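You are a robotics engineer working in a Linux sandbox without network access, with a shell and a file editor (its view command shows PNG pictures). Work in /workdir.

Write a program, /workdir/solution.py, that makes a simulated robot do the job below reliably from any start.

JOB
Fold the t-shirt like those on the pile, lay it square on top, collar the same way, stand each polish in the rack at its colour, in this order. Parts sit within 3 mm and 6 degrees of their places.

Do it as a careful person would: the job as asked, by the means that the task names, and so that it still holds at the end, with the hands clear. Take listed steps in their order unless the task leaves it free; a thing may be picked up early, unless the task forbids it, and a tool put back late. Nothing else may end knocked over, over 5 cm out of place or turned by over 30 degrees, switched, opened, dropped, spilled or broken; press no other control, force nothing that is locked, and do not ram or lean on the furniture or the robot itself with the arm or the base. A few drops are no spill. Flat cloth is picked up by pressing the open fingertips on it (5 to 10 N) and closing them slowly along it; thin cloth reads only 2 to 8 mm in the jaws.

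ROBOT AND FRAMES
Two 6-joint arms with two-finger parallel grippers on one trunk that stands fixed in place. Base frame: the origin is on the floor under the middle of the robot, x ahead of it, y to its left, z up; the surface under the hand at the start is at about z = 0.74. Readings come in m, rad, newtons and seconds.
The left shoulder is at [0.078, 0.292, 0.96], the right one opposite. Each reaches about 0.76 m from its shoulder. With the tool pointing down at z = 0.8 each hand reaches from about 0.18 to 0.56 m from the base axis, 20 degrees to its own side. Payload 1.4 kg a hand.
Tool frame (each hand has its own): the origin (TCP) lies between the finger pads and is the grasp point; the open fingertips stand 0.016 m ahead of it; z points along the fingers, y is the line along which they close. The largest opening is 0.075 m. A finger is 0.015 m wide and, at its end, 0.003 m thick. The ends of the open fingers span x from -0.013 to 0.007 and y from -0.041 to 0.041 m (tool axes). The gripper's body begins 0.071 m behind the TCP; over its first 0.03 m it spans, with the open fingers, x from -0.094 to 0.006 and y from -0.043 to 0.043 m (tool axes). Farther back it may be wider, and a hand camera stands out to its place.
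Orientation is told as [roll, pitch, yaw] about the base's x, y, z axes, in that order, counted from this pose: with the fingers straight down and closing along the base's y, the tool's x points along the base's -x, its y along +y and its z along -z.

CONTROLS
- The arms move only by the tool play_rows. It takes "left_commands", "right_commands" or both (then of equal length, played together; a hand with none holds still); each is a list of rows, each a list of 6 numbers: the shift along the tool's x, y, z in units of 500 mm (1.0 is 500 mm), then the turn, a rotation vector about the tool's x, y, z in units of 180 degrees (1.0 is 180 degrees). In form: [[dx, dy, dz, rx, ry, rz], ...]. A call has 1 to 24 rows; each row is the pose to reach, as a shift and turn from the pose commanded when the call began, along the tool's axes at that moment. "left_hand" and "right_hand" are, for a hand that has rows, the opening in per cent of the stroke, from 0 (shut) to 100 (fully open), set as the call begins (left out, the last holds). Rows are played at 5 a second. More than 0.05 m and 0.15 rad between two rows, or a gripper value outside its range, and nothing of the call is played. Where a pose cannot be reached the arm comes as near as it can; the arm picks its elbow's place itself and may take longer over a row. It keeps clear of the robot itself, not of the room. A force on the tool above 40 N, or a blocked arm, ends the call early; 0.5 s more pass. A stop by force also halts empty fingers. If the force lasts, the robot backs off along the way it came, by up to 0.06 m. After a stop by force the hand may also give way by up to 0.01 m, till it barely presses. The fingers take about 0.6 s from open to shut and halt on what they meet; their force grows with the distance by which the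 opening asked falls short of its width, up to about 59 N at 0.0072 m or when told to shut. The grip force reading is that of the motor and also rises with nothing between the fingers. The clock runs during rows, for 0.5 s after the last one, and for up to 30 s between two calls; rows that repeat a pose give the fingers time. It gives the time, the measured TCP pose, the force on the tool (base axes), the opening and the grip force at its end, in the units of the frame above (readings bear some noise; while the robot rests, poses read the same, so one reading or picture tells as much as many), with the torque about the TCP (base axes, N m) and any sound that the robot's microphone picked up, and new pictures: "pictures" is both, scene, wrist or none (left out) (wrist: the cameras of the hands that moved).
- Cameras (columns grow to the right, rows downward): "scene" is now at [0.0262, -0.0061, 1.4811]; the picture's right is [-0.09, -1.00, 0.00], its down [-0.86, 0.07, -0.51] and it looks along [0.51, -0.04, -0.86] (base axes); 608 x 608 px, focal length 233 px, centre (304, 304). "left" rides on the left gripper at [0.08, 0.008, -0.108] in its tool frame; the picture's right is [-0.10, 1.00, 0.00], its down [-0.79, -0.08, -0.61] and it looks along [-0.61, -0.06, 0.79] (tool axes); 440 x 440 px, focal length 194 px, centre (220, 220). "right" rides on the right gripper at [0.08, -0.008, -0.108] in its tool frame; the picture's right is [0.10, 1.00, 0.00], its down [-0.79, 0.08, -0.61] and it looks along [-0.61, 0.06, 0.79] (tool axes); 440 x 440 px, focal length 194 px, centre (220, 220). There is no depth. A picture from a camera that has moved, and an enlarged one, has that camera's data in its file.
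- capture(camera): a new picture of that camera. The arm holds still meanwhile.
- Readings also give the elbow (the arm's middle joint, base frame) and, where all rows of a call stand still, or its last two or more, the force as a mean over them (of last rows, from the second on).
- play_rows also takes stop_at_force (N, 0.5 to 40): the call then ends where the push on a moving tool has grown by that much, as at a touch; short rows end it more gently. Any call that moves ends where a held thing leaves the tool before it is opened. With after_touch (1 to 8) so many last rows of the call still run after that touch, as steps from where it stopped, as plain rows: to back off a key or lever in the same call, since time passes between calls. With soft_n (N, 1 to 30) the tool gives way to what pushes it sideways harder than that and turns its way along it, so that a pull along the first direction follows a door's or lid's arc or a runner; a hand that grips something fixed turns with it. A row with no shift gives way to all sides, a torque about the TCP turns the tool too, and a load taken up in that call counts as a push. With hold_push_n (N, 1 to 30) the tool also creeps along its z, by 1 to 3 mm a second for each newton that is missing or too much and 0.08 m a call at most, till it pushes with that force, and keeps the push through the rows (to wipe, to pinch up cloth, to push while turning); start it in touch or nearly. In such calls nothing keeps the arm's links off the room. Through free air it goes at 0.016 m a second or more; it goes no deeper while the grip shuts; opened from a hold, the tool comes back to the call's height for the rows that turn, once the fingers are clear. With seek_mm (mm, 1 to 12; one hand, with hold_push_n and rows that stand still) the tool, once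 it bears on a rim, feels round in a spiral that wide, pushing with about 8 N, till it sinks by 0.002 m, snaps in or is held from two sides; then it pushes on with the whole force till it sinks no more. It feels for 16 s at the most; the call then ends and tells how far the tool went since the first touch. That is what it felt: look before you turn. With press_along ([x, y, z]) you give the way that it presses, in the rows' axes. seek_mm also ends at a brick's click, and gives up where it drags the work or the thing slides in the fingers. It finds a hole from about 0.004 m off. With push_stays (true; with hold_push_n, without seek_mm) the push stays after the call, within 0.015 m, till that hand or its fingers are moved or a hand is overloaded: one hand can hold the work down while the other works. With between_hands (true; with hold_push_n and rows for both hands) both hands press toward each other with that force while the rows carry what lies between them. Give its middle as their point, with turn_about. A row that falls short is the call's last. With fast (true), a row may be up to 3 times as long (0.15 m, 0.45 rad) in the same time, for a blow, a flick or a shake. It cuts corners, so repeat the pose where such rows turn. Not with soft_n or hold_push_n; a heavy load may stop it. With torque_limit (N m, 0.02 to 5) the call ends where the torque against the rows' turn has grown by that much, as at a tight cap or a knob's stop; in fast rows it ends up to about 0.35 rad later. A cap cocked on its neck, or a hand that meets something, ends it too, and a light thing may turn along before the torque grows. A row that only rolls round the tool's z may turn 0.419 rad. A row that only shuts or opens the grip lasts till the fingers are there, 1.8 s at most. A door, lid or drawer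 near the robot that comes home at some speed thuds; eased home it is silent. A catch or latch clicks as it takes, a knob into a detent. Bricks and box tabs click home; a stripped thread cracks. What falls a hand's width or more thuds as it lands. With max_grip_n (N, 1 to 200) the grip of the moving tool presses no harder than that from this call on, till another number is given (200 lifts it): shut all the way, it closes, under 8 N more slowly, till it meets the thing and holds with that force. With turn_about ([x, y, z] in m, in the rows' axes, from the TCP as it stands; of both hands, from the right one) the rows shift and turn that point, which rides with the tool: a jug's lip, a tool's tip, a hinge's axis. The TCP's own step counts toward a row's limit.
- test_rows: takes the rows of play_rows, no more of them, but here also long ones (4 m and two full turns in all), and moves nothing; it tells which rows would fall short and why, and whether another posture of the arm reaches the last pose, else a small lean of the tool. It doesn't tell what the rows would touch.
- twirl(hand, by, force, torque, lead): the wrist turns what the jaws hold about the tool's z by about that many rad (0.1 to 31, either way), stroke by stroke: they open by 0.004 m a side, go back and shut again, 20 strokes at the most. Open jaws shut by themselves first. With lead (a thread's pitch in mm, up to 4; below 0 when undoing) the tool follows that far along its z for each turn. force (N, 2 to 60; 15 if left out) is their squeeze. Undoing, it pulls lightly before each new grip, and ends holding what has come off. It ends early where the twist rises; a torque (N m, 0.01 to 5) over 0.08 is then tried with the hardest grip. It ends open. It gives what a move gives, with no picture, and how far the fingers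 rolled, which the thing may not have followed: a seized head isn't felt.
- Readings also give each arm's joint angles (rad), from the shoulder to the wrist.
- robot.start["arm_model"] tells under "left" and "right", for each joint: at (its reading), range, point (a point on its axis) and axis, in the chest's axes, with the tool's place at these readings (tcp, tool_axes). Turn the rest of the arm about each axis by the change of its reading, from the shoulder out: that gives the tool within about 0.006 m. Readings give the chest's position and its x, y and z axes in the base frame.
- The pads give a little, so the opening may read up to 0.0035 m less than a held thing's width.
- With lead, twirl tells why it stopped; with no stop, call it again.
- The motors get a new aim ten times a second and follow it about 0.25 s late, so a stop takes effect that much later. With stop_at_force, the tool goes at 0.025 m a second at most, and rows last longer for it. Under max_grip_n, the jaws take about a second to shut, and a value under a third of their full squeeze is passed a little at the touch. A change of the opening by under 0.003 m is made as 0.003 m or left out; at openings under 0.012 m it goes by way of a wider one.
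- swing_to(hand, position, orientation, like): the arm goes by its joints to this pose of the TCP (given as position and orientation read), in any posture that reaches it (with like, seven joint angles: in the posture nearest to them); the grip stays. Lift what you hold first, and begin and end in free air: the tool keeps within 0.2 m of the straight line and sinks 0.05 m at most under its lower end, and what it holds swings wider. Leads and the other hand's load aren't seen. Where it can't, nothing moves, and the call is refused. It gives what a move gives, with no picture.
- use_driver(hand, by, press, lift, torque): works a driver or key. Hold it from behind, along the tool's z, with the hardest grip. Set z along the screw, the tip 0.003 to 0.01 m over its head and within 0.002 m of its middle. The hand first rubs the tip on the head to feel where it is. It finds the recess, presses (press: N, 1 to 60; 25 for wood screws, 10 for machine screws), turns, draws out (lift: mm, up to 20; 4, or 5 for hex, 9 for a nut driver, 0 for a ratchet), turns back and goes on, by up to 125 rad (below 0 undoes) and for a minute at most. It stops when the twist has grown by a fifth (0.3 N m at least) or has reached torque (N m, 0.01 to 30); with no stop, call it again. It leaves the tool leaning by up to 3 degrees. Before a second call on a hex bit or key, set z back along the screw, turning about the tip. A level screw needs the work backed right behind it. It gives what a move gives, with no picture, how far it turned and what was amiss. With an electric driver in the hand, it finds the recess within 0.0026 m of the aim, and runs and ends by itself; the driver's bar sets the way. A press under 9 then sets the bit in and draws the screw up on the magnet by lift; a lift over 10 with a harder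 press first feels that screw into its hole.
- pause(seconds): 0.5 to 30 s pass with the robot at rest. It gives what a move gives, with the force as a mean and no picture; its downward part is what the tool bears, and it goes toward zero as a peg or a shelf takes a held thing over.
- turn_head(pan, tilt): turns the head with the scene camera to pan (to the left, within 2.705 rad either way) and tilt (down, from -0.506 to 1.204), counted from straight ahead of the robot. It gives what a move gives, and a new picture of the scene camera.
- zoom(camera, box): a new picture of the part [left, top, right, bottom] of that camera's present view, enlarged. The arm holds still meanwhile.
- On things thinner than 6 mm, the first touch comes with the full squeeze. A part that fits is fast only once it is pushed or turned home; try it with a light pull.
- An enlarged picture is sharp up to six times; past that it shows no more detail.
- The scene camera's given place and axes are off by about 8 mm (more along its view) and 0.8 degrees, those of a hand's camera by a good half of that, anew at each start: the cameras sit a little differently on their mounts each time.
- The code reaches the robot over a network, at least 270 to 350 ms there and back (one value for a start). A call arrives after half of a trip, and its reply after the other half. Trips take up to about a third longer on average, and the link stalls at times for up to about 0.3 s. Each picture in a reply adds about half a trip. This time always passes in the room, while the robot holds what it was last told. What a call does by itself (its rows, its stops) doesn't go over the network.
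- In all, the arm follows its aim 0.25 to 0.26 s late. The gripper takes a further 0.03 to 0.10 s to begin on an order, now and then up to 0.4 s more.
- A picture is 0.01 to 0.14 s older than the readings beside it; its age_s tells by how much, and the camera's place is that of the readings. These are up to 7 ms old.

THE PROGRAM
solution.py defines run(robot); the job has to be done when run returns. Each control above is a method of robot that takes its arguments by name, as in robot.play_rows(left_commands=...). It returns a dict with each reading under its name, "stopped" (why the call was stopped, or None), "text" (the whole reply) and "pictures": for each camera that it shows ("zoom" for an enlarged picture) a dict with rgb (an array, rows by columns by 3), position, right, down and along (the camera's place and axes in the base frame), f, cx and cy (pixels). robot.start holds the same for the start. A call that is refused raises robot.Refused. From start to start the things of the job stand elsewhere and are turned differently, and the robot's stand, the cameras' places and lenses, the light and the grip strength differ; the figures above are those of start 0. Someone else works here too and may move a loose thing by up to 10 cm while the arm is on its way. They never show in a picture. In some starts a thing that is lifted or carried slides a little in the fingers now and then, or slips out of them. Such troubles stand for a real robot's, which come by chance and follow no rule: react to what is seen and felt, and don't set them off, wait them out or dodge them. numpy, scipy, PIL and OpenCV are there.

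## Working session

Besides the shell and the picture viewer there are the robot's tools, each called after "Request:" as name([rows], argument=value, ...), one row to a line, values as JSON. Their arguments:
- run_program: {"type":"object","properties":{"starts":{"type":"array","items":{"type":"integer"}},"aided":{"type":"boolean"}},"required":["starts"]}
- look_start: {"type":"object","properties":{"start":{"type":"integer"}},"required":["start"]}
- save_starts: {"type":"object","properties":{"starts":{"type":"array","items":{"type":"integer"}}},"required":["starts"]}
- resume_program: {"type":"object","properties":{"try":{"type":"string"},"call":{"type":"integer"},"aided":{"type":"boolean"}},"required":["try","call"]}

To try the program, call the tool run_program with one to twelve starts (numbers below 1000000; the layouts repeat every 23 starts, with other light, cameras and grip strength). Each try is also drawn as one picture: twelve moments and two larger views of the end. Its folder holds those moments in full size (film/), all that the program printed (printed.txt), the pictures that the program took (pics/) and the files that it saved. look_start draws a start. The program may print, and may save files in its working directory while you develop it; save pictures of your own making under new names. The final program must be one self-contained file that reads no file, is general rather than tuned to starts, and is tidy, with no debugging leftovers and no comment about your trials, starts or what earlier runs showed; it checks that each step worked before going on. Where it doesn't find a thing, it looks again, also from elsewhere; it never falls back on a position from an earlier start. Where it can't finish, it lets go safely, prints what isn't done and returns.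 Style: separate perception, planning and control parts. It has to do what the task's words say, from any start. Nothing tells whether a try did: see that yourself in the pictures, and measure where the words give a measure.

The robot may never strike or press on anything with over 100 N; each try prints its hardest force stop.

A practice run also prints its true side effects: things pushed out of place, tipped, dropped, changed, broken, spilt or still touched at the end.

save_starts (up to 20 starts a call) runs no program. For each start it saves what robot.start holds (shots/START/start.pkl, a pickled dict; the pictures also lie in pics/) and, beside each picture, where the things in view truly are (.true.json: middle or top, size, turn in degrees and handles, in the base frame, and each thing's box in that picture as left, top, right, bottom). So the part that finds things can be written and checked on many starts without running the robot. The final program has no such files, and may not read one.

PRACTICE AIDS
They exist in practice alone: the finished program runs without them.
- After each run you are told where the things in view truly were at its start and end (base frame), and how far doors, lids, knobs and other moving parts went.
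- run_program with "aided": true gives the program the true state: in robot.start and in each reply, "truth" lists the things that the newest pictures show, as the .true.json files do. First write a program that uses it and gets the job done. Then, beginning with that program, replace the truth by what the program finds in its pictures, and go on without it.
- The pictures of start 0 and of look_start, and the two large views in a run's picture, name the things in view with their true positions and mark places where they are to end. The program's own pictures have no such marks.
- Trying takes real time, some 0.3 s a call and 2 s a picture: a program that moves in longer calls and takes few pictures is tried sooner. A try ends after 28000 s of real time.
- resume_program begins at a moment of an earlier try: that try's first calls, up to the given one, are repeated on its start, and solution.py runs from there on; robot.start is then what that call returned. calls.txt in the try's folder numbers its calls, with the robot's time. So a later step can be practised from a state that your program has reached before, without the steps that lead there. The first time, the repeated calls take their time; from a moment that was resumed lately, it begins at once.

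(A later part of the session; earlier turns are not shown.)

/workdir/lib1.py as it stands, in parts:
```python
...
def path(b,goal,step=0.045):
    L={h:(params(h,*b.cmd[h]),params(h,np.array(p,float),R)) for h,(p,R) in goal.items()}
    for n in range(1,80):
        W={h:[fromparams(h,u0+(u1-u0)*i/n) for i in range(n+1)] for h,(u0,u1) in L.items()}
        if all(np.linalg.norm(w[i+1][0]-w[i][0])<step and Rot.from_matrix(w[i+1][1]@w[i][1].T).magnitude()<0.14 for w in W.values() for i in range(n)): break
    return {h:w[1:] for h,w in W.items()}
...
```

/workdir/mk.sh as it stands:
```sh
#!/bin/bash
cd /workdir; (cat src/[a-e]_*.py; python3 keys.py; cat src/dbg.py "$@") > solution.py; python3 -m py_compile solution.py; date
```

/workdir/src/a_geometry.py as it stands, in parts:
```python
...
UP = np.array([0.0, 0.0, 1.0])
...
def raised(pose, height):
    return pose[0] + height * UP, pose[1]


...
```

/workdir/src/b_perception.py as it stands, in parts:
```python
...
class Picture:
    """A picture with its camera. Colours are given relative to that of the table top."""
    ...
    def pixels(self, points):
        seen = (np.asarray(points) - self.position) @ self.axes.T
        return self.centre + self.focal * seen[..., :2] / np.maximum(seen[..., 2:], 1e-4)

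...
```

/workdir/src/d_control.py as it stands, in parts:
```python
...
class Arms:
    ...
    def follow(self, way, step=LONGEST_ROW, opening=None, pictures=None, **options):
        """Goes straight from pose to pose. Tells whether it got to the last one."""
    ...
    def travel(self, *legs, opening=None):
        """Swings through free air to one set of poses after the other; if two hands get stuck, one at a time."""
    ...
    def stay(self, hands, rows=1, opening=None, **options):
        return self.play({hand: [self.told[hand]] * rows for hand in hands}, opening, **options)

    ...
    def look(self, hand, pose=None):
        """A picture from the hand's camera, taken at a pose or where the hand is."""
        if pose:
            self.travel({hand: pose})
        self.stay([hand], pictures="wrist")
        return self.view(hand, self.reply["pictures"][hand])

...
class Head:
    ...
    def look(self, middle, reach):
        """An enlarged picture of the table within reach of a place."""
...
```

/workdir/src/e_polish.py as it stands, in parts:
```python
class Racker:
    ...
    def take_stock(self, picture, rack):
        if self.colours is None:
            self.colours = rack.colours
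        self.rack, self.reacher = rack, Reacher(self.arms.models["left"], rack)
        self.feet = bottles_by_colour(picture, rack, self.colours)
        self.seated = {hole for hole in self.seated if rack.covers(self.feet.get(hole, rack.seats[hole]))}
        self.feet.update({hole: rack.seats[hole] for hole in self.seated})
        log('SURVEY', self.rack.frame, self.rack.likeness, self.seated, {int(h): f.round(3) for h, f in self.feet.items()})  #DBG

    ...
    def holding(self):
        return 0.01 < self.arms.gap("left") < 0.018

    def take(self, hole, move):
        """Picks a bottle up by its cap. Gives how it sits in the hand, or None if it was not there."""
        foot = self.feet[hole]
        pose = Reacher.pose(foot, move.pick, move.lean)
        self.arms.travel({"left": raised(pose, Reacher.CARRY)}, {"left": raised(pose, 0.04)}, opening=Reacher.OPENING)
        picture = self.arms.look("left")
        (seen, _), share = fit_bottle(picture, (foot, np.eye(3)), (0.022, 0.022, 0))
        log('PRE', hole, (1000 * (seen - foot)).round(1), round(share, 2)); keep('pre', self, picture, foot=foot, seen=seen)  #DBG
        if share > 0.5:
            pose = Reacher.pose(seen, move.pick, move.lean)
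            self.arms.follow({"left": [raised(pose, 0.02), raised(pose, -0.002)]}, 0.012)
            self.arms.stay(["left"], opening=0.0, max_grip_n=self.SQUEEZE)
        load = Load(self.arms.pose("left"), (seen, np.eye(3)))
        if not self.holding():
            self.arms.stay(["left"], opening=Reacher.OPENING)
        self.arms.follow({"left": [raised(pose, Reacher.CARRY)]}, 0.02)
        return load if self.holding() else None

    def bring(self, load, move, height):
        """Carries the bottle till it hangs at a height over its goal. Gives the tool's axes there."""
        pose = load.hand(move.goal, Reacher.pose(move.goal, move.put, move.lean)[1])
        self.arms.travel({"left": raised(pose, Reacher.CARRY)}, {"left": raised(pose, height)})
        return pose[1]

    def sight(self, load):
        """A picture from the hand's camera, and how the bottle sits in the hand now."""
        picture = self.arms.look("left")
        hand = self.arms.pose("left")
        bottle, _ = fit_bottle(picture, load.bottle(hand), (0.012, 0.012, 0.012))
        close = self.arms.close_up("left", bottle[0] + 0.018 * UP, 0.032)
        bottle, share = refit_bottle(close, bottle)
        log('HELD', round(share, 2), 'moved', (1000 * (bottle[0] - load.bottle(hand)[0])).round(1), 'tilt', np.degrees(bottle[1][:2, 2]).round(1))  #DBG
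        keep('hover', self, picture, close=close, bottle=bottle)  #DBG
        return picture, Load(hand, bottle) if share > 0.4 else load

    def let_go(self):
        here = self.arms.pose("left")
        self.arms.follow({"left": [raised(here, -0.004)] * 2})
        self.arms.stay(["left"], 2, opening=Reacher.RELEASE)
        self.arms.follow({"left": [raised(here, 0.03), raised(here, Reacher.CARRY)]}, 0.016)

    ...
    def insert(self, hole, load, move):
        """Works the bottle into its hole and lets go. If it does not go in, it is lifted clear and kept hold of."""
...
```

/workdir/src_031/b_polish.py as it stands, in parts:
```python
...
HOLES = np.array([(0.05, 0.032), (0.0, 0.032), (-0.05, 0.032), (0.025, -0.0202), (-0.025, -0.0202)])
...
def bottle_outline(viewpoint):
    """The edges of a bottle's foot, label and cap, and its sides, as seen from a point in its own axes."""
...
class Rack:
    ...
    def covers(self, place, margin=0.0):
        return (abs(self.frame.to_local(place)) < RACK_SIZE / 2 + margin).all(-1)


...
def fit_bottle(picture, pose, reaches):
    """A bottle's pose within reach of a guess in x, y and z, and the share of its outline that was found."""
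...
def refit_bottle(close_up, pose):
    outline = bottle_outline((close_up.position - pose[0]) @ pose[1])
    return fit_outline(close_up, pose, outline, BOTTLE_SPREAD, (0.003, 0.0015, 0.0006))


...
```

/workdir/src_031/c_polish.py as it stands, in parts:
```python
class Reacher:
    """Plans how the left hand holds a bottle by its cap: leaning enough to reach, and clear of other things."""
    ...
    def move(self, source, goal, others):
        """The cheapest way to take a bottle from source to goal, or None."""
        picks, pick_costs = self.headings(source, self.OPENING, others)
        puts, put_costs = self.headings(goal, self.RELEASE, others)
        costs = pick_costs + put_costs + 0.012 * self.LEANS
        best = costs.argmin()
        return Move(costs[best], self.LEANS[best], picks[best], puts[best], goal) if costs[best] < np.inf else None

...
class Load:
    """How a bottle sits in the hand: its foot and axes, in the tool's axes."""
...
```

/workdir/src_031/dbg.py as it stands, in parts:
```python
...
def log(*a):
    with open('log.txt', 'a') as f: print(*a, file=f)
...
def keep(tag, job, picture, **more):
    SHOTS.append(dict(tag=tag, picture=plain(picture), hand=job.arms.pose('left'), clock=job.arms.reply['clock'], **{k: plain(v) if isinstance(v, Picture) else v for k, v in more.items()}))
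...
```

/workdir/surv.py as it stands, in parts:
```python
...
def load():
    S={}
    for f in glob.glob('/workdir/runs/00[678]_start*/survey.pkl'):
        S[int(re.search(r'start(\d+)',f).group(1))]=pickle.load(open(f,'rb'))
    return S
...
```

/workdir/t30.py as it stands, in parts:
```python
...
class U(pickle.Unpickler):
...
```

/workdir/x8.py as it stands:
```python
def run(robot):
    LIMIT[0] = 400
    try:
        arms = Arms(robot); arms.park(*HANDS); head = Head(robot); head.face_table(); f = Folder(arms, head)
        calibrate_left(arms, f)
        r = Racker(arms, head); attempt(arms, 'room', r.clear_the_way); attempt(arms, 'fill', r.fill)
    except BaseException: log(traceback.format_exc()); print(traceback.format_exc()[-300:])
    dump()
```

```bash
cd /workdir; grep -v "^ *[0-9.]* [a-z_<]*:[0-9]* \|^STAGE\|truth" runs/032_start2005/log.txt | cut -c1-230 | head -90
```

```text
SHIRT F(0.2135,-0.1897,-0.0) 0.36450004761140453 0.4980000026904361
SURVEY F(0.5818,0.1855,-103.3) 0.82509637 set() {0: array([0.378, 0.302, 0.74 ]), 1: array([0.44 , 0.254, 0.74 ]), 2: array([0.456, 0.108, 0.74 ]), 3: array([0.296, 0.15 , 0.74 ]), 4: array([0.39 , 0.202, 0.74 ])}
ASIDE 3 Move(cost=np.float64(0.20800000000000002), lean=np.float64(14.0), pick=np.float64(-44.21448948304568), put=np.float64(26.13355489978684), goal=array([0.31, 0.38, 0.74]))
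PRE 3 [-0.4 -1.   1.9] 0.71
HELD 0.91 moved [ 1.2 -0.6 -2.2] tilt [-0.5 -0.4]
SET [-2.4 -1.6 -1. ]
SURVEY F(0.5818,0.1855,-103.2) 1.0233004 set() {0: array([0.378, 0.302, 0.74 ]), 1: array([0.44 , 0.254, 0.74 ]), 2: array([0.456, 0.108, 0.74 ]), 3: array([0.304, 0.376, 0.74 ]), 4: array([0.39 , 0.202, 0.74 ])}
ASIDE 2 Move(cost=np.float64(0.168), lean=np.float64(14.0), pick=np.float64(-27.024289176593957), put=np.float64(12.514261345003225), goal=array([0.43, 0.39, 0.74]))
PRE 2 [-0.8 -0.7  2.1] 0.96
HELD 0.68 moved [ 0.1 -1.4 -1.7] tilt [ 0.5 -0.3]
SET [-2.  -0.8 -0.6]
SURVEY F(0.5818,0.1855,-103.3) 1.0248581 set() {0: array([0.378, 0.302, 0.74 ]), 1: array([0.44 , 0.254, 0.74 ]), 2: array([0.426, 0.386, 0.74 ]), 3: array([0.304, 0.376, 0.74 ]), 4: array([0.392, 0.202, 0.74 ])}
SURVEY F(0.5818,0.1855,-103.2) 1.0222305 set() {0: array([0.378, 0.302, 0.74 ]), 1: array([0.44 , 0.254, 0.74 ]), 2: array([0.426, 0.386, 0.74 ]), 3: array([0.304, 0.376, 0.74 ]), 4: array([0.39 , 0.202, 0.74 ])}
MOVE 0 Move(cost=np.float64(0.312), lean=np.float64(26.0), pick=np.float64(-1.18444922301906), put=np.float64(-18.38836204189982), goal=array([0.6015, 0.1295, 0.75  ]))
PRE 0 [4.4 2.1 1.3] 0.7
HELD 0.68 moved [ 2.3 -1.5 -1.7] tilt [ 0.6 -0.6]
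SIGHT 0 rack [ 1.8 -0.5  1. ] 0.91
TRY IN
SURVEY F(0.5782,0.1871,-105.8) 1.0288532 {np.int64(0)} {0: array([0.595, 0.13 , 0.75 ]), 1: array([0.44 , 0.254, 0.74 ]), 2: array([0.426, 0.386, 0.74 ]), 3: array([0.304, 0.376, 0.74 ]), 4: array([0.39 , 0.202, 0.74 ])}
MOVE 2 Move(cost=np.float64(0.28800000000000003), lean=np.float64(24.0), pick=np.float64(12.045417102990397), put=np.float64(-8.329751869362116), goal=array([0.6226, 0.2266, 0.75  ]))
PRE 2 [3.6 1.6 0.5] 0.95
HELD 0.85 moved [ 1.9 -0.6 -0.2] tilt [ 1.5 -0.4]
SIGHT 2 rack [1.9 1.  0.4] 0.93
TRY IN
SURVEY F(0.5750,0.1875,-103.8) 0.9975851 {np.int64(0), np.int64(2)} {0: array([0.594, 0.131, 0.75 ]), 1: array([0.44 , 0.254, 0.74 ]), 2: array([0.618, 0.228, 0.75 ]), 3: array([0.304, 0.376, 0.74 ]), 4: array([0.39 , 0.202, 0.74 
MOVE 1 Move(cost=np.float64(0.28800000000000003), lean=np.float64(24.0), pick=np.float64(-8.22549036717512), put=np.float64(-13.327264999974133), goal=array([0.6061, 0.1798, 0.75  ]))
PRE 1 [ 4.6 -0.6 -1.8] 0.59
SURVEY F(0.5750,0.1875,-103.8) 0.99429065 {np.int64(0), np.int64(2)} {0: array([0.594, 0.131, 0.75 ]), 1: array([0.422, 0.258, 0.74 ]), 2: array([0.618, 0.228, 0.75 ]), 3: array([0.304, 0.376, 0.74 ]), 4: array([0.392, 0.202, 0.74
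MOVE 1 Move(cost=np.float64(0.28800000000000003), lean=np.float64(24.0), pick=np.float64(-8.00689561783049), put=np.float64(-13.325113724822446), goal=array([0.6061, 0.1799, 0.75  ]))
PRE 1 [ 3.8 -0.7 -1.6] 0.5
SURVEY F(0.5750,0.1875,-103.8) 0.9927135 {np.int64(0), np.int64(2)} {0: array([0.594, 0.131, 0.75 ]), 2: array([0.618, 0.228, 0.75 ]), 3: array([0.304, 0.376, 0.74 ]), 4: array([0.392, 0.202, 0.74 ])}
MOVE 4 Move(cost=np.float64(0.168), lean=np.float64(14.0), pick=np.float64(-17.933412792386044), put=np.float64(-10.451748839168411), goal=array([0.5613, 0.2166, 0.75  ]))
PRE 4 [ 2.1 -0.2 -2.5] 0.77
SURVEY F(0.5750,0.1875,-103.8) 0.99076456 {np.int64(0), np.int64(2)} {0: array([0.594, 0.131, 0.75 ]), 2: array([0.618, 0.228, 0.75 ]), 3: array([0.304, 0.376, 0.74 ]), 4: array([0.392, 0.202, 0.74 ])}
MOVE 4 Move(cost=np.float64(0.168), lean=np.float64(14.0), pick=np.float64(-17.933412792386044), put=np.float64(-10.450671964844473), goal=array([0.5613, 0.2166, 0.75  ]))
PRE 4 [-0.7 -0.8  3.3] 0.73
HELD 0.88 moved [ 1.5 -0.5 -3.5] tilt [-0.3 -0. ]
SIGHT 4 rack [ 1.4  2.6 -1.7] 0.86
TRY IN
SURVEY F(0.5697,0.1888,-101.5) 0.9115185 {np.int64(0), np.int64(2), np.int64(4)} {0: array([0.591, 0.133, 0.75 ]), 2: array([0.611, 0.231, 0.75 ]), 3: array([0.304, 0.376, 0.74 ]), 4: array([0.555, 0.217, 0.75 ])}
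MOVE 3 Move(cost=np.float64(0.20800000000000002), lean=np.float64(14.0), pick=np.float64(35.635799549715806), put=np.float64(-16.21029872505639), goal=array([0.545 , 0.1684, 0.75  ]))
PRE 3 [1.3 1.7 3. ] 0.74
HELD 0.89 moved [ 2.4 -2.2 -4.5] tilt [ 0.4 -0.2]
SIGHT 3 rack [ 0.5  0.1 -1.6] 0.83
TRY IN
SURVEY F(0.5643,0.1899,-103.7) 0.84483063 {np.int64(0), np.int64(2), np.int64(3), np.int64(4)} {0: array([0.584, 0.134, 0.75 ]), 2: array([0.607, 0.231, 0.75 ]), 3: array([0.539, 0.17 , 0.75 ]), 4: array([0.551, 0.219, 0.75 ])}
SURVEY F(0.5639,0.1898,-103.8) 0.8495025 {np.int64(0), np.int64(2), np.int64(3), np.int64(4)} {0: array([0.583, 0.134, 0.75 ]), 2: array([0.607, 0.231, 0.75 ]), 3: array([0.538, 0.17 , 0.75 ]), 4: array([0.55 , 0.219, 0.75 ])}
SURVEY F(0.5641,0.1895,-103.7) 0.8275668 {np.int64(0), np.int64(2), np.int64(3), np.int64(4)} {0: array([0.583, 0.133, 0.75 ]), 2: array([0.607, 0.231, 0.75 ]), 3: array([0.539, 0.17 , 0.75 ]), 4: array([0.55 , 0.219, 0.75 ])}
SURVEY F(0.5640,0.1897,-103.8) 0.83376527 {np.int64(0), np.int64(2), np.int64(3), np.int64(4)} {0: array([0.583, 0.133, 0.75 ]), 2: array([0.607, 0.231, 0.75 ]), 3: array([0.538, 0.17 , 0.75 ]), 4: array([0.55 , 0.219, 0.75 ])}
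SURVEY F(0.5558,0.1915,-102.9) 0.54249954 {np.int64(2), np.int64(3), np.int64(4)} {0: array([0.35 , 0.256, 0.74 ]), 2: array([0.598, 0.233, 0.75 ]), 4: array([0.542, 0.22 , 0.75 ]), 3: array([0.531, 0.172, 0.75 ])}
MOVE 0 Move(cost=np.float64(0.24), lean=np.float64(20.0), pick=np.float64(-10.364988778625037), put=np.float64(-18.626953841137194), goal=array([0.5758, 0.1356, 0.75  ]))
PRE 0 [24.2 10.8 -5. ] 0.69
SURVEY F(0.5641,0.1897,-103.8) 0.85224575 {np.int64(2), np.int64(3), np.int64(4)} {0: array([0.584, 0.134, 0.75 ]), 2: array([0.607, 0.231, 0.75 ]), 3: array([0.538, 0.17 , 0.75 ]), 4: array([0.55 , 0.219, 0.75 ])}
MOVE 0 Move(cost=np.float64(0.264), lean=np.float64(22.0), pick=np.float64(-18.523199621440114), put=np.float64(-18.588880892453787), goal=array([0.5832, 0.1335, 0.75  ]))
PRE 0 [1.3 0.1 3.4] 0.55
HELD 0.72 moved [ 0.2 -0.2 -0.8] tilt [-0.1 -0.7]
SIGHT 0 rack [2.  0.3 0.5] 0.82
TRY IN
SURVEY F(0.5613,0.1907,-105.7) 0.862914 {np.int64(0), np.int64(2), np.int64(3), np.int64(4)} {0: array([0.579, 0.134, 0.75 ]), 2: array([0.606, 0.23 , 0.75 ]), 3: array([0.535, 0.172, 0.75 ]), 4: array([0.549, 0.22 , 0.75 ])}
SURVEY F(0.5619,0.1910,-105.7) 0.87818676 {np.int64(0), np.int64(2), np.int64(3), np.int64(4)} {0: array([0.579, 0.134, 0.75 ]), 2: array([0.606, 0.23 , 0.75 ]), 3: array([0.536, 0.172, 0.75 ]), 4: array([0.549, 0.221, 0.75 ])}
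SURVEY F(0.5617,0.1905,-105.6) 0.85331434 {np.int64(0), np.int64(2), np.int64(3), np.int64(4)} {0: array([0.579, 0.134, 0.75 ]), 2: array([0.606, 0.23 , 0.75 ]), 3: array([0.535, 0.172, 0.75 ]), 4: array([0.549, 0.22 , 0.75 ])}
SURVEY F(0.5611,0.1906,-105.6) 0.87431514 {np.int64(0), np.int64(2), np.int64(3), np.int64(4)} {0: array([0.578, 0.134, 0.75 ]), 2: array([0.605, 0.23 , 0.75 ]), 3: array([0.535, 0.172, 0.75 ]), 4: array([0.548, 0.22 , 0.75 ])}
SURVEY F(0.5548,0.1919,-104.1) 0.56719595 {np.int64(2), np.int64(3), np.int64(4)} {0: array([0.35 , 0.256, 0.74 ]), 2: array([0.598, 0.233, 0.75 ]), 4: array([0.541, 0.221, 0.75 ]), 3: array([0.529, 0.173, 0.75 ])}
Traceback (most recent call last):
  File "solution.py", line 1809, in attempt
    step()
    ~~~~^^
  File "solution.py", line 1802, in fill
    raise Trouble(f"only {len(self.seated)} of {len(HOLES)} polishes stand in the rack")
<run_path>.Trouble: only 3 of 5 polishes stand in the rack
```

```bash
cd /workdir; for s in runs/032_*; do echo -n "${s: -4} "; grep -h "^TRY\|^ASIDE\|^MOVE.*None\|^SET" $s/log.txt | awk '{printf "%s ", ($1=="TRY")?$2:$1}'; echo -n " PRE>8mm/low: "; grep -h "^PRE " $s/log.txt | tr -d '[]' | awk '{if ($NF<0.55 || $3*$3+$4*$4>64) printf "(%s %s %s) ", $3,$4,$NF}'; echo -n " HELD: "; grep -h "^HELD" $s/log.txt | tr -d '[]' | awk '{if ($2<0.5 || $4*$4+$5*$5+$6*$6>16 || $8*$8+$9*$9>16) printf "(%s|%s %s %s|%s %s) ", $2,$4,$5,$6,$8,$9}'; echo; done
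```

```text
2001 ASIDE SET ASIDE SET ASIDE SET IN IN IN IN IN  PRE>8mm/low:  HELD: (0.68|3.3 0. -3.5|0.7 1.) (0.86|3.4 0.6 -4.4|-0.9 0.6) 
2002 ASIDE SET IN IN IN IN IN  PRE>8mm/low: (4.9 -4.4 0.53)  HELD: 
2003 ASIDE SET ASIDE SET ASIDE SET IN IN IN IN RIM IN  PRE>8mm/low:  HELD: (0.91|-3.1 -1.4 4.6|-0.9 -0.2) (0.83|-2.3 -1.9 3.2|-0.8 -0.8) 
2004 ASIDE SET ASIDE SET IN IN IN IN IN  PRE>8mm/low:  HELD: 
2005 ASIDE SET ASIDE SET IN IN IN IN IN  PRE>8mm/low: (3.8 -0.7 0.5) (24.2 10.8 0.69)  HELD: (0.89|2.4 -2.2 -4.5|0.4 -0.2) 
2006 ASIDE SET ASIDE SET IN IN IN IN IN  PRE>8mm/low:  HELD: 
2007 ASIDE SET ASIDE SET ASIDE SET IN IN IN IN IN  PRE>8mm/low: (-3.2 5.1 0.52)  HELD: (0.87|-3.4 3. 2.2|-0.6 -1.1) 
2008 ASIDE SET ASIDE SET ASIDE SET ASIDE SET IN IN IN IN IN  PRE>8mm/low:  HELD: (0.7|-3.1 3.3 2.5|0.1 0.3) (0.95|0.5 3.5 -5.2|-0.6 -0.) (0.92|1.4 2.9 -5.2|-0.6 -0.) 
2009 ASIDE SET ASIDE SET ASIDE SET IN IN IN RIM IN IN  PRE>8mm/low: (6.7 5.9 0.73)  HELD: (0.87|-2.4 -1.5 3.8|0.4 -0.3) (0.92|1.9 -1.7 -3.4|-0.3 -0.) 
2010 ASIDE SET IN IN IN IN IN  PRE>8mm/low:  HELD: 
2011 ASIDE SET IN IN IN IN IN  PRE>8mm/low:  HELD: 
2012 ASIDE SET ASIDE SET ASIDE SET IN IN IN IN RIM RIM IN  PRE>8mm/low:  HELD: (0.92|1.3 0.7 -3.8|-0.5 0.5) 
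```

```bash
cd /workdir; awk '/^MOVE 1/{f=1} f{print} /^SIGHT 4/{exit}' runs/032_start2005/log.txt | grep -v "^SURVEY\|truth" | cut -c1-160 | head -50; grep -h "take:.*gap" runs/032_start200[1-4]/log.txt | awk '{print $(NF-1), $NF}' | sort | uniq -c | sort -k2,2n | head -40 | tr '\n' ';'
```

```text
MOVE 1 Move(cost=np.float64(0.28800000000000003), lean=np.float64(24.0), pick=np.float64(-8.22549036717512), put=np.float64(-13.327264999974133), goal=array([0.
 175.3 go:1283 l17 p [0.443 0.254 0.818] err [0 0 3] rot [0 0 0] F [1 0 2] gap 35.7 0 
 176.4 take:1668 l1 p [0.443 0.254 0.818] err [0 0 3] rot [0 0 0] F [0 0 0] gap 35.7 0 
PRE 1 [ 4.6 -0.6 -1.8] 0.59
 178.2 take:1673 l4 p [0.449 0.253 0.774] err [1 0 2] rot [0 0 0] F [1 1 2] gap 35.7 0 
 180.1 take:1674 l1 p [0.449 0.253 0.773] err [1 0 1] rot [0 0 0] F [0 0 0] gap 0.0 0 
 181.4 take:1677 l1 p [0.448 0.253 0.773] err [0 0 1] rot [0 0 0] F [-1  0 -1] gap 36.0 0 
 183.0 take:1678 l4 p [0.446 0.253 0.845] err [-2  0 -4] rot [0 1 0] F [-5  1 -1] gap 36.0 0 
 186.7 go:1283 l14 p [0.252 0.578 0.93 ] err [ 2 -2  0] rot [0 0 0] F [1 3 1] gap 36.0 0 
MOVE 1 Move(cost=np.float64(0.28800000000000003), lean=np.float64(24.0), pick=np.float64(-8.00689561783049), put=np.float64(-13.325113724822446), goal=array([0.
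 192.5 go:1283 l17 p [0.427 0.257 0.82 ] err [2 0 4] rot [0 0 0] F [1 0 1] gap 36.0 0 
 193.5 take:1668 l1 p [0.427 0.257 0.82 ] err [2 0 4] rot [0 0 0] F [1 0 1] gap 36.0 0 
PRE 1 [ 3.8 -0.7 -1.6] 0.5
 195.6 take:1673 l4 p [0.429 0.256 0.774] err [ 1 -1  2] rot [0 0 0] F [0 1 2] gap 36.0 0 
 197.7 take:1674 l1 p [0.43  0.256 0.774] err [ 1 -1  2] rot [0 0 0] F [1 0 0] gap 0.8 0 
 198.9 take:1677 l1 p [0.43  0.256 0.773] err [ 1 -1  2] rot [0 0 0] F [0 1 0] gap 35.8 0 
 200.6 take:1678 l4 p [0.426 0.257 0.846] err [-3  0 -3] rot [0 0 0] F [ 0  1 -1] gap 35.8 0 
 204.1 go:1283 l13 p [0.25 0.58 0.93] err [0 0 0] rot [0 0 0] F [2 2 0] gap 35.8 0 
MOVE 4 Move(cost=np.float64(0.168), lean=np.float64(14.0), pick=np.float64(-17.933412792386044), put=np.float64(-10.451748839168411), goal=array([0.5613, 0.2166
 210.0 go:1283 l18 p [0.395 0.2   0.818] err [ 1 -1  3] rot [0 0 0] F [0 0 1] gap 35.8 0 
 211.1 take:1668 l1 p [0.394 0.201 0.817] err [ 1 -1  2] rot [0 0 0] F [0 0 0] gap 35.8 0 
PRE 4 [ 2.1 -0.2 -2.5] 0.77
 213.0 take:1673 l4 p [0.397 0.2   0.772] err [ 1 -1  2] rot [0 0 0] F [-1  0  2] gap 35.8 0 
 214.7 take:1674 l1 p [0.397 0.2   0.772] err [ 1 -1  2] rot [0 0 0] F [ 5 -1  0] gap 20.3 35 
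 215.9 take:1677 l1 p [0.397 0.201 0.772] err [ 1 -1  1] rot [0 0 0] F [ 1 -1  1] gap 36.3 0 
 217.6 take:1678 l4 p [0.393 0.202 0.844] err [-2  1 -4] rot [0 0 0] F [ 0  1 -1] gap 36.3 0 
 221.3 go:1283 l14 p [0.251 0.578 0.93 ] err [ 1 -2  0] rot [0 0 0] F [ 0 -3 -2] gap 36.3 0 
MOVE 4 Move(cost=np.float64(0.168), lean=np.float64(14.0), pick=np.float64(-17.933412792386044), put=np.float64(-10.450671964844473), goal=array([0.5613, 0.2166
 227.3 go:1283 l18 p [0.394 0.201 0.818] err [1 0 3] rot [0 0 0] F [0 1 2] gap 36.3 0 
 228.4 take:1668 l1 p [0.394 0.201 0.817] err [1 0 2] rot [0 0 0] F [0 1 0] gap 36.3 0 
PRE 4 [-0.7 -0.8  3.3] 0.73
 230.2 take:1673 l4 p [0.394 0.2   0.779] err [ 1 -1  3] rot [0 0 0] F [ 5 -1  0] gap 36.3 0 
 231.9 take:1674 l1 p [0.393 0.201 0.778] err [0 0 1] rot [0 0 0] F [ 3 -2  0] gap 13.8 35 
 233.5 take:1678 l4 p [0.39  0.201 0.85 ] err [-2  0 -3] rot [0 0 0] F [-1  1 -3] gap 13.8 35 
 236.9 go:1283 l12 p [0.563 0.215 0.82 ] err [ 1 -1  3] rot [ 0 -1  0] F [0 0 2] gap 13.8 35 
 237.9 sight:1689 l1 p [0.563 0.215 0.82 ] err [ 1 -1  4] rot [ 0 -1  0] F [1 1 1] gap 13.8 35 
HELD 0.88 moved [ 1.5 -0.5 -3.5] tilt [-0.3 -0. ]
SIGHT 4 rack [ 1.4  2.6 -1.7] 0.86
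      3 13.5 35;      2 13.7 32;      2 13.7 34;      3 13.7 38;      4 13.7 35;      4 13.7 37;      6 13.7 33;     18 13.7 36;      1 13.8 32;      1 13.8 34;      3 13.8 33;      4 13.8 35;      1 13.9 36;      1 13.9 40;      1 13.9 41;      4 13.9 32;      2 35.3 0;     30 35.6 0;     10 35.7 0;      4 35.8 0;      6 35.9 0;      4 36.0 0;      2 36.1 0;
```

```bash
cd /workdir; cat > t42.py <<'EOF'
import sys,glob,numpy as np,os,cv2
os.chdir('/tmp'); sys.path.insert(0,'/workdir'); import solution as S
from t30 import U
r=U(open('/workdir/runs/032_start2005/record.pkl','rb')).load()
ims=[]
pre=[x for x in r['shots'] if x['tag']=='pre']
for x in pre[3:8]:
    P=S.Picture(x['picture'],150); c=P.pixels(x['seen']+0.025*S.UP).astype(int); k=8
    im=np.clip(P.rgb*[200,180,150],0,255).astype(np.uint8); im=cv2.resize(im,None,fx=k/2,fy=k/2,interpolation=cv2.INTER_CUBIC)
    pts,_=S.bottle_outline(P.position-x['seen'])
    for q in P.pixels(x['seen']+pts): cv2.circle(im,tuple(((q+.5)*k/2).astype(int).tolist()),1,(255,0,0),-1)
    c=c*k//2; ims.append(cv2.resize(im[c[1]-160:c[1]+160,c[0]-160:c[0]+160],(320,320)))
ins=[x for x in r['shots'] if x['tag']=='in']
for x in ins[:5]:
    P=S.Picture(x['close'],150); im=np.clip(P.rgb*[200,180,150],0,255).astype(np.uint8).copy()
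    b=x['bottle']; pts,_=S.bottle_outline((P.position-b[0])@b[1])
    for q in P.pixels(b[0]+pts@b[1].T): cv2.circle(im,tuple(q.astype(int).tolist()),2,(255,0,0),-1)
    ims.append(cv2.resize(im,(320,320)))
cv2.imwrite('/workdir/m.png',np.vstack([np.hstack(ims[:5]),np.hstack(ims[5:])])[...,::-1])
EOF
python3 t42.py
```

```text
(no output)
```

View /workdir/m.png

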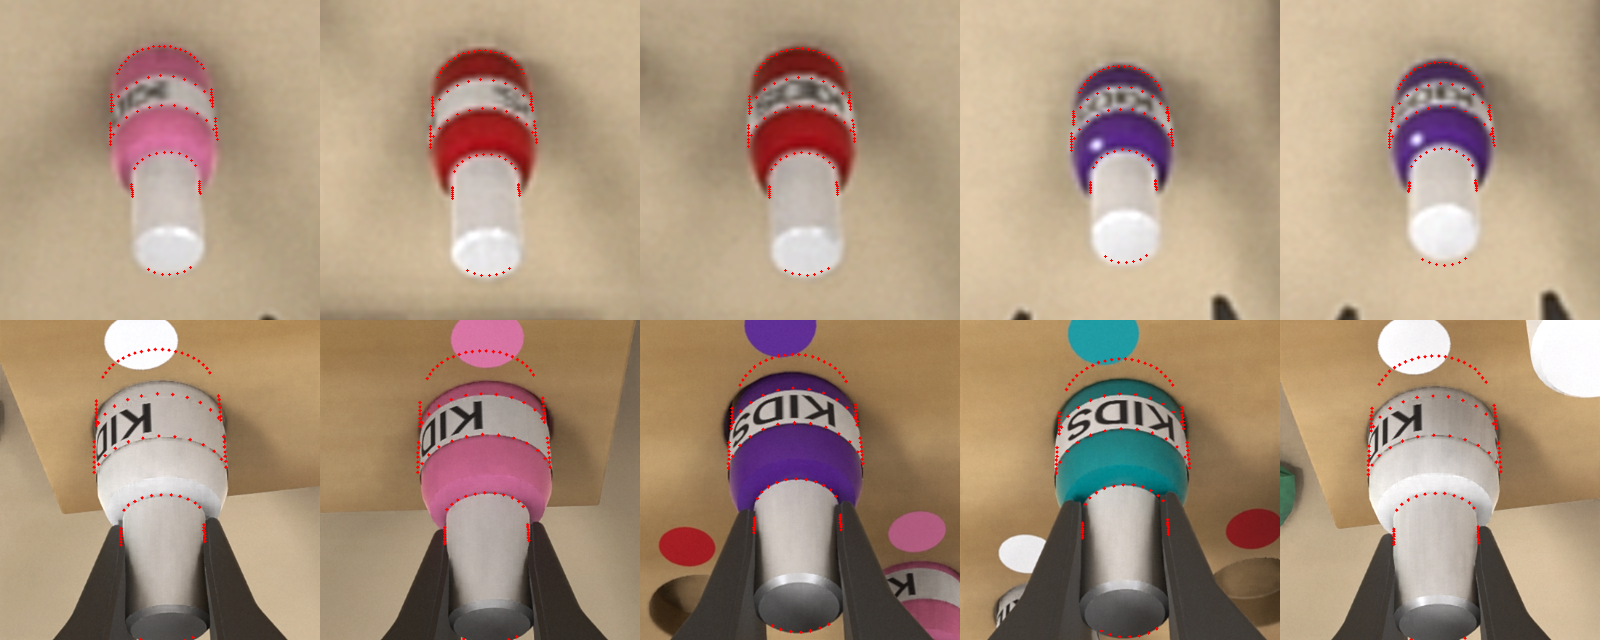

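```bash
cd /workdir; cat > ed.py <<'EOF'
def sub(path, old, new, count=1):
    s=open(path).read(); assert s.count(old)>=1, (path, old); open(path,'w').write(s.replace(old,new,count))
def between(path, a, b, new):
    s=open(path).read(); i=s.index(a); j=s.index(b,i); open(path,'w').write(s[:i]+new+s[j:])
EOF
python3 - <<'EOF'
from ed import *
p='src/e_polish.py'
between(p,'    def take(self','    def bring','''    def see_bottle(self, guess, reaches):
        """A picture from the hand's camera, a bottle's pose within reach of a guess, and the share of it that was found."""
        picture = self.arms.look("left")
        bottle, _ = fit_bottle(picture, guess, reaches)
        close_up = self.arms.close_up("left", bottle[0] + 0.022 * UP, 0.035)
        keep('see', self, picture, close=close_up, guess=guess, first=bottle, reaches=reaches, tool=self.arms.pose('left'), truth=self.arms.reply.get('truth'))  #DBG
        return picture, *refit_bottle(close_up, bottle)

    def take(self, hole, move):
        """Picks a bottle up by its cap. Gives how it sits in the hand, or None if it was not there."""
        foot = self.feet[hole]
        pose = Reacher.pose(foot, move.pick, move.lean)
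        self.arms.travel({"left": raised(pose, Reacher.CARRY)}, {"left": raised(pose, 0.04)}, opening=Reacher.OPENING)
        _, bottle, share = self.see_bottle((foot, np.eye(3)), (0.022, 0.022, 0))
        log('PRE', hole, (1000 * (bottle[0] - foot)).round(1), round(share, 2))  #DBG
        if share > 0.55:
            pose = Reacher.pose(bottle[0] + Reacher.GRIP_HEIGHT * (bottle[1][:, 2] - UP), move.pick, move.lean)
            self.arms.follow({"left": [raised(pose, 0.02), raised(pose, -0.001)]}, 0.012)
            self.arms.stay(["left"], opening=0.0, max_grip_n=self.SQUEEZE)
        load = Load(self.arms.pose("left"), bottle)
        if not self.holding():
            self.arms.stay(["left"], opening=Reacher.OPENING)
        self.arms.follow({"left": [raised(pose, Reacher.CARRY)]}, 0.02)
        return load if self.holding() else None

''')
between(p,'    def sight(self','    def let_go','''    def sight(self, load):
        """A picture from the hand's camera, and how the bottle sits in the hand now."""
        picture, bottle, share = self.see_bottle(load.bottle(self.arms.pose("left")), (0.012, 0.012, 0.012))
        log('HELD', round(share, 2), 'moved', (1000 * (bottle[0] - load.bottle(self.arms.pose('left'))[0])).round(1), 'tilt', np.degrees(bottle[1][:2, 2]).round(1))  #DBG
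        return picture, Load(self.arms.pose("left"), bottle) if share > 0.4 else load

''')
sub(p,'''        self.seated = {hole for hole in self.seated if rack.covers(self.feet.get(hole, rack.seats[hole]))}
''','''        if len(self.feet) == len(HOLES):
            self.seated = {hole for hole in self.seated if rack.covers(self.feet[hole])}
''')
s=open(p).read(); import re
s=re.sub(r" *keep\('in'.*\n","",s); open(p,'w').write(s)
EOF
./mk.sh x8.py
```

```text
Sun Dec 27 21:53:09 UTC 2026
```

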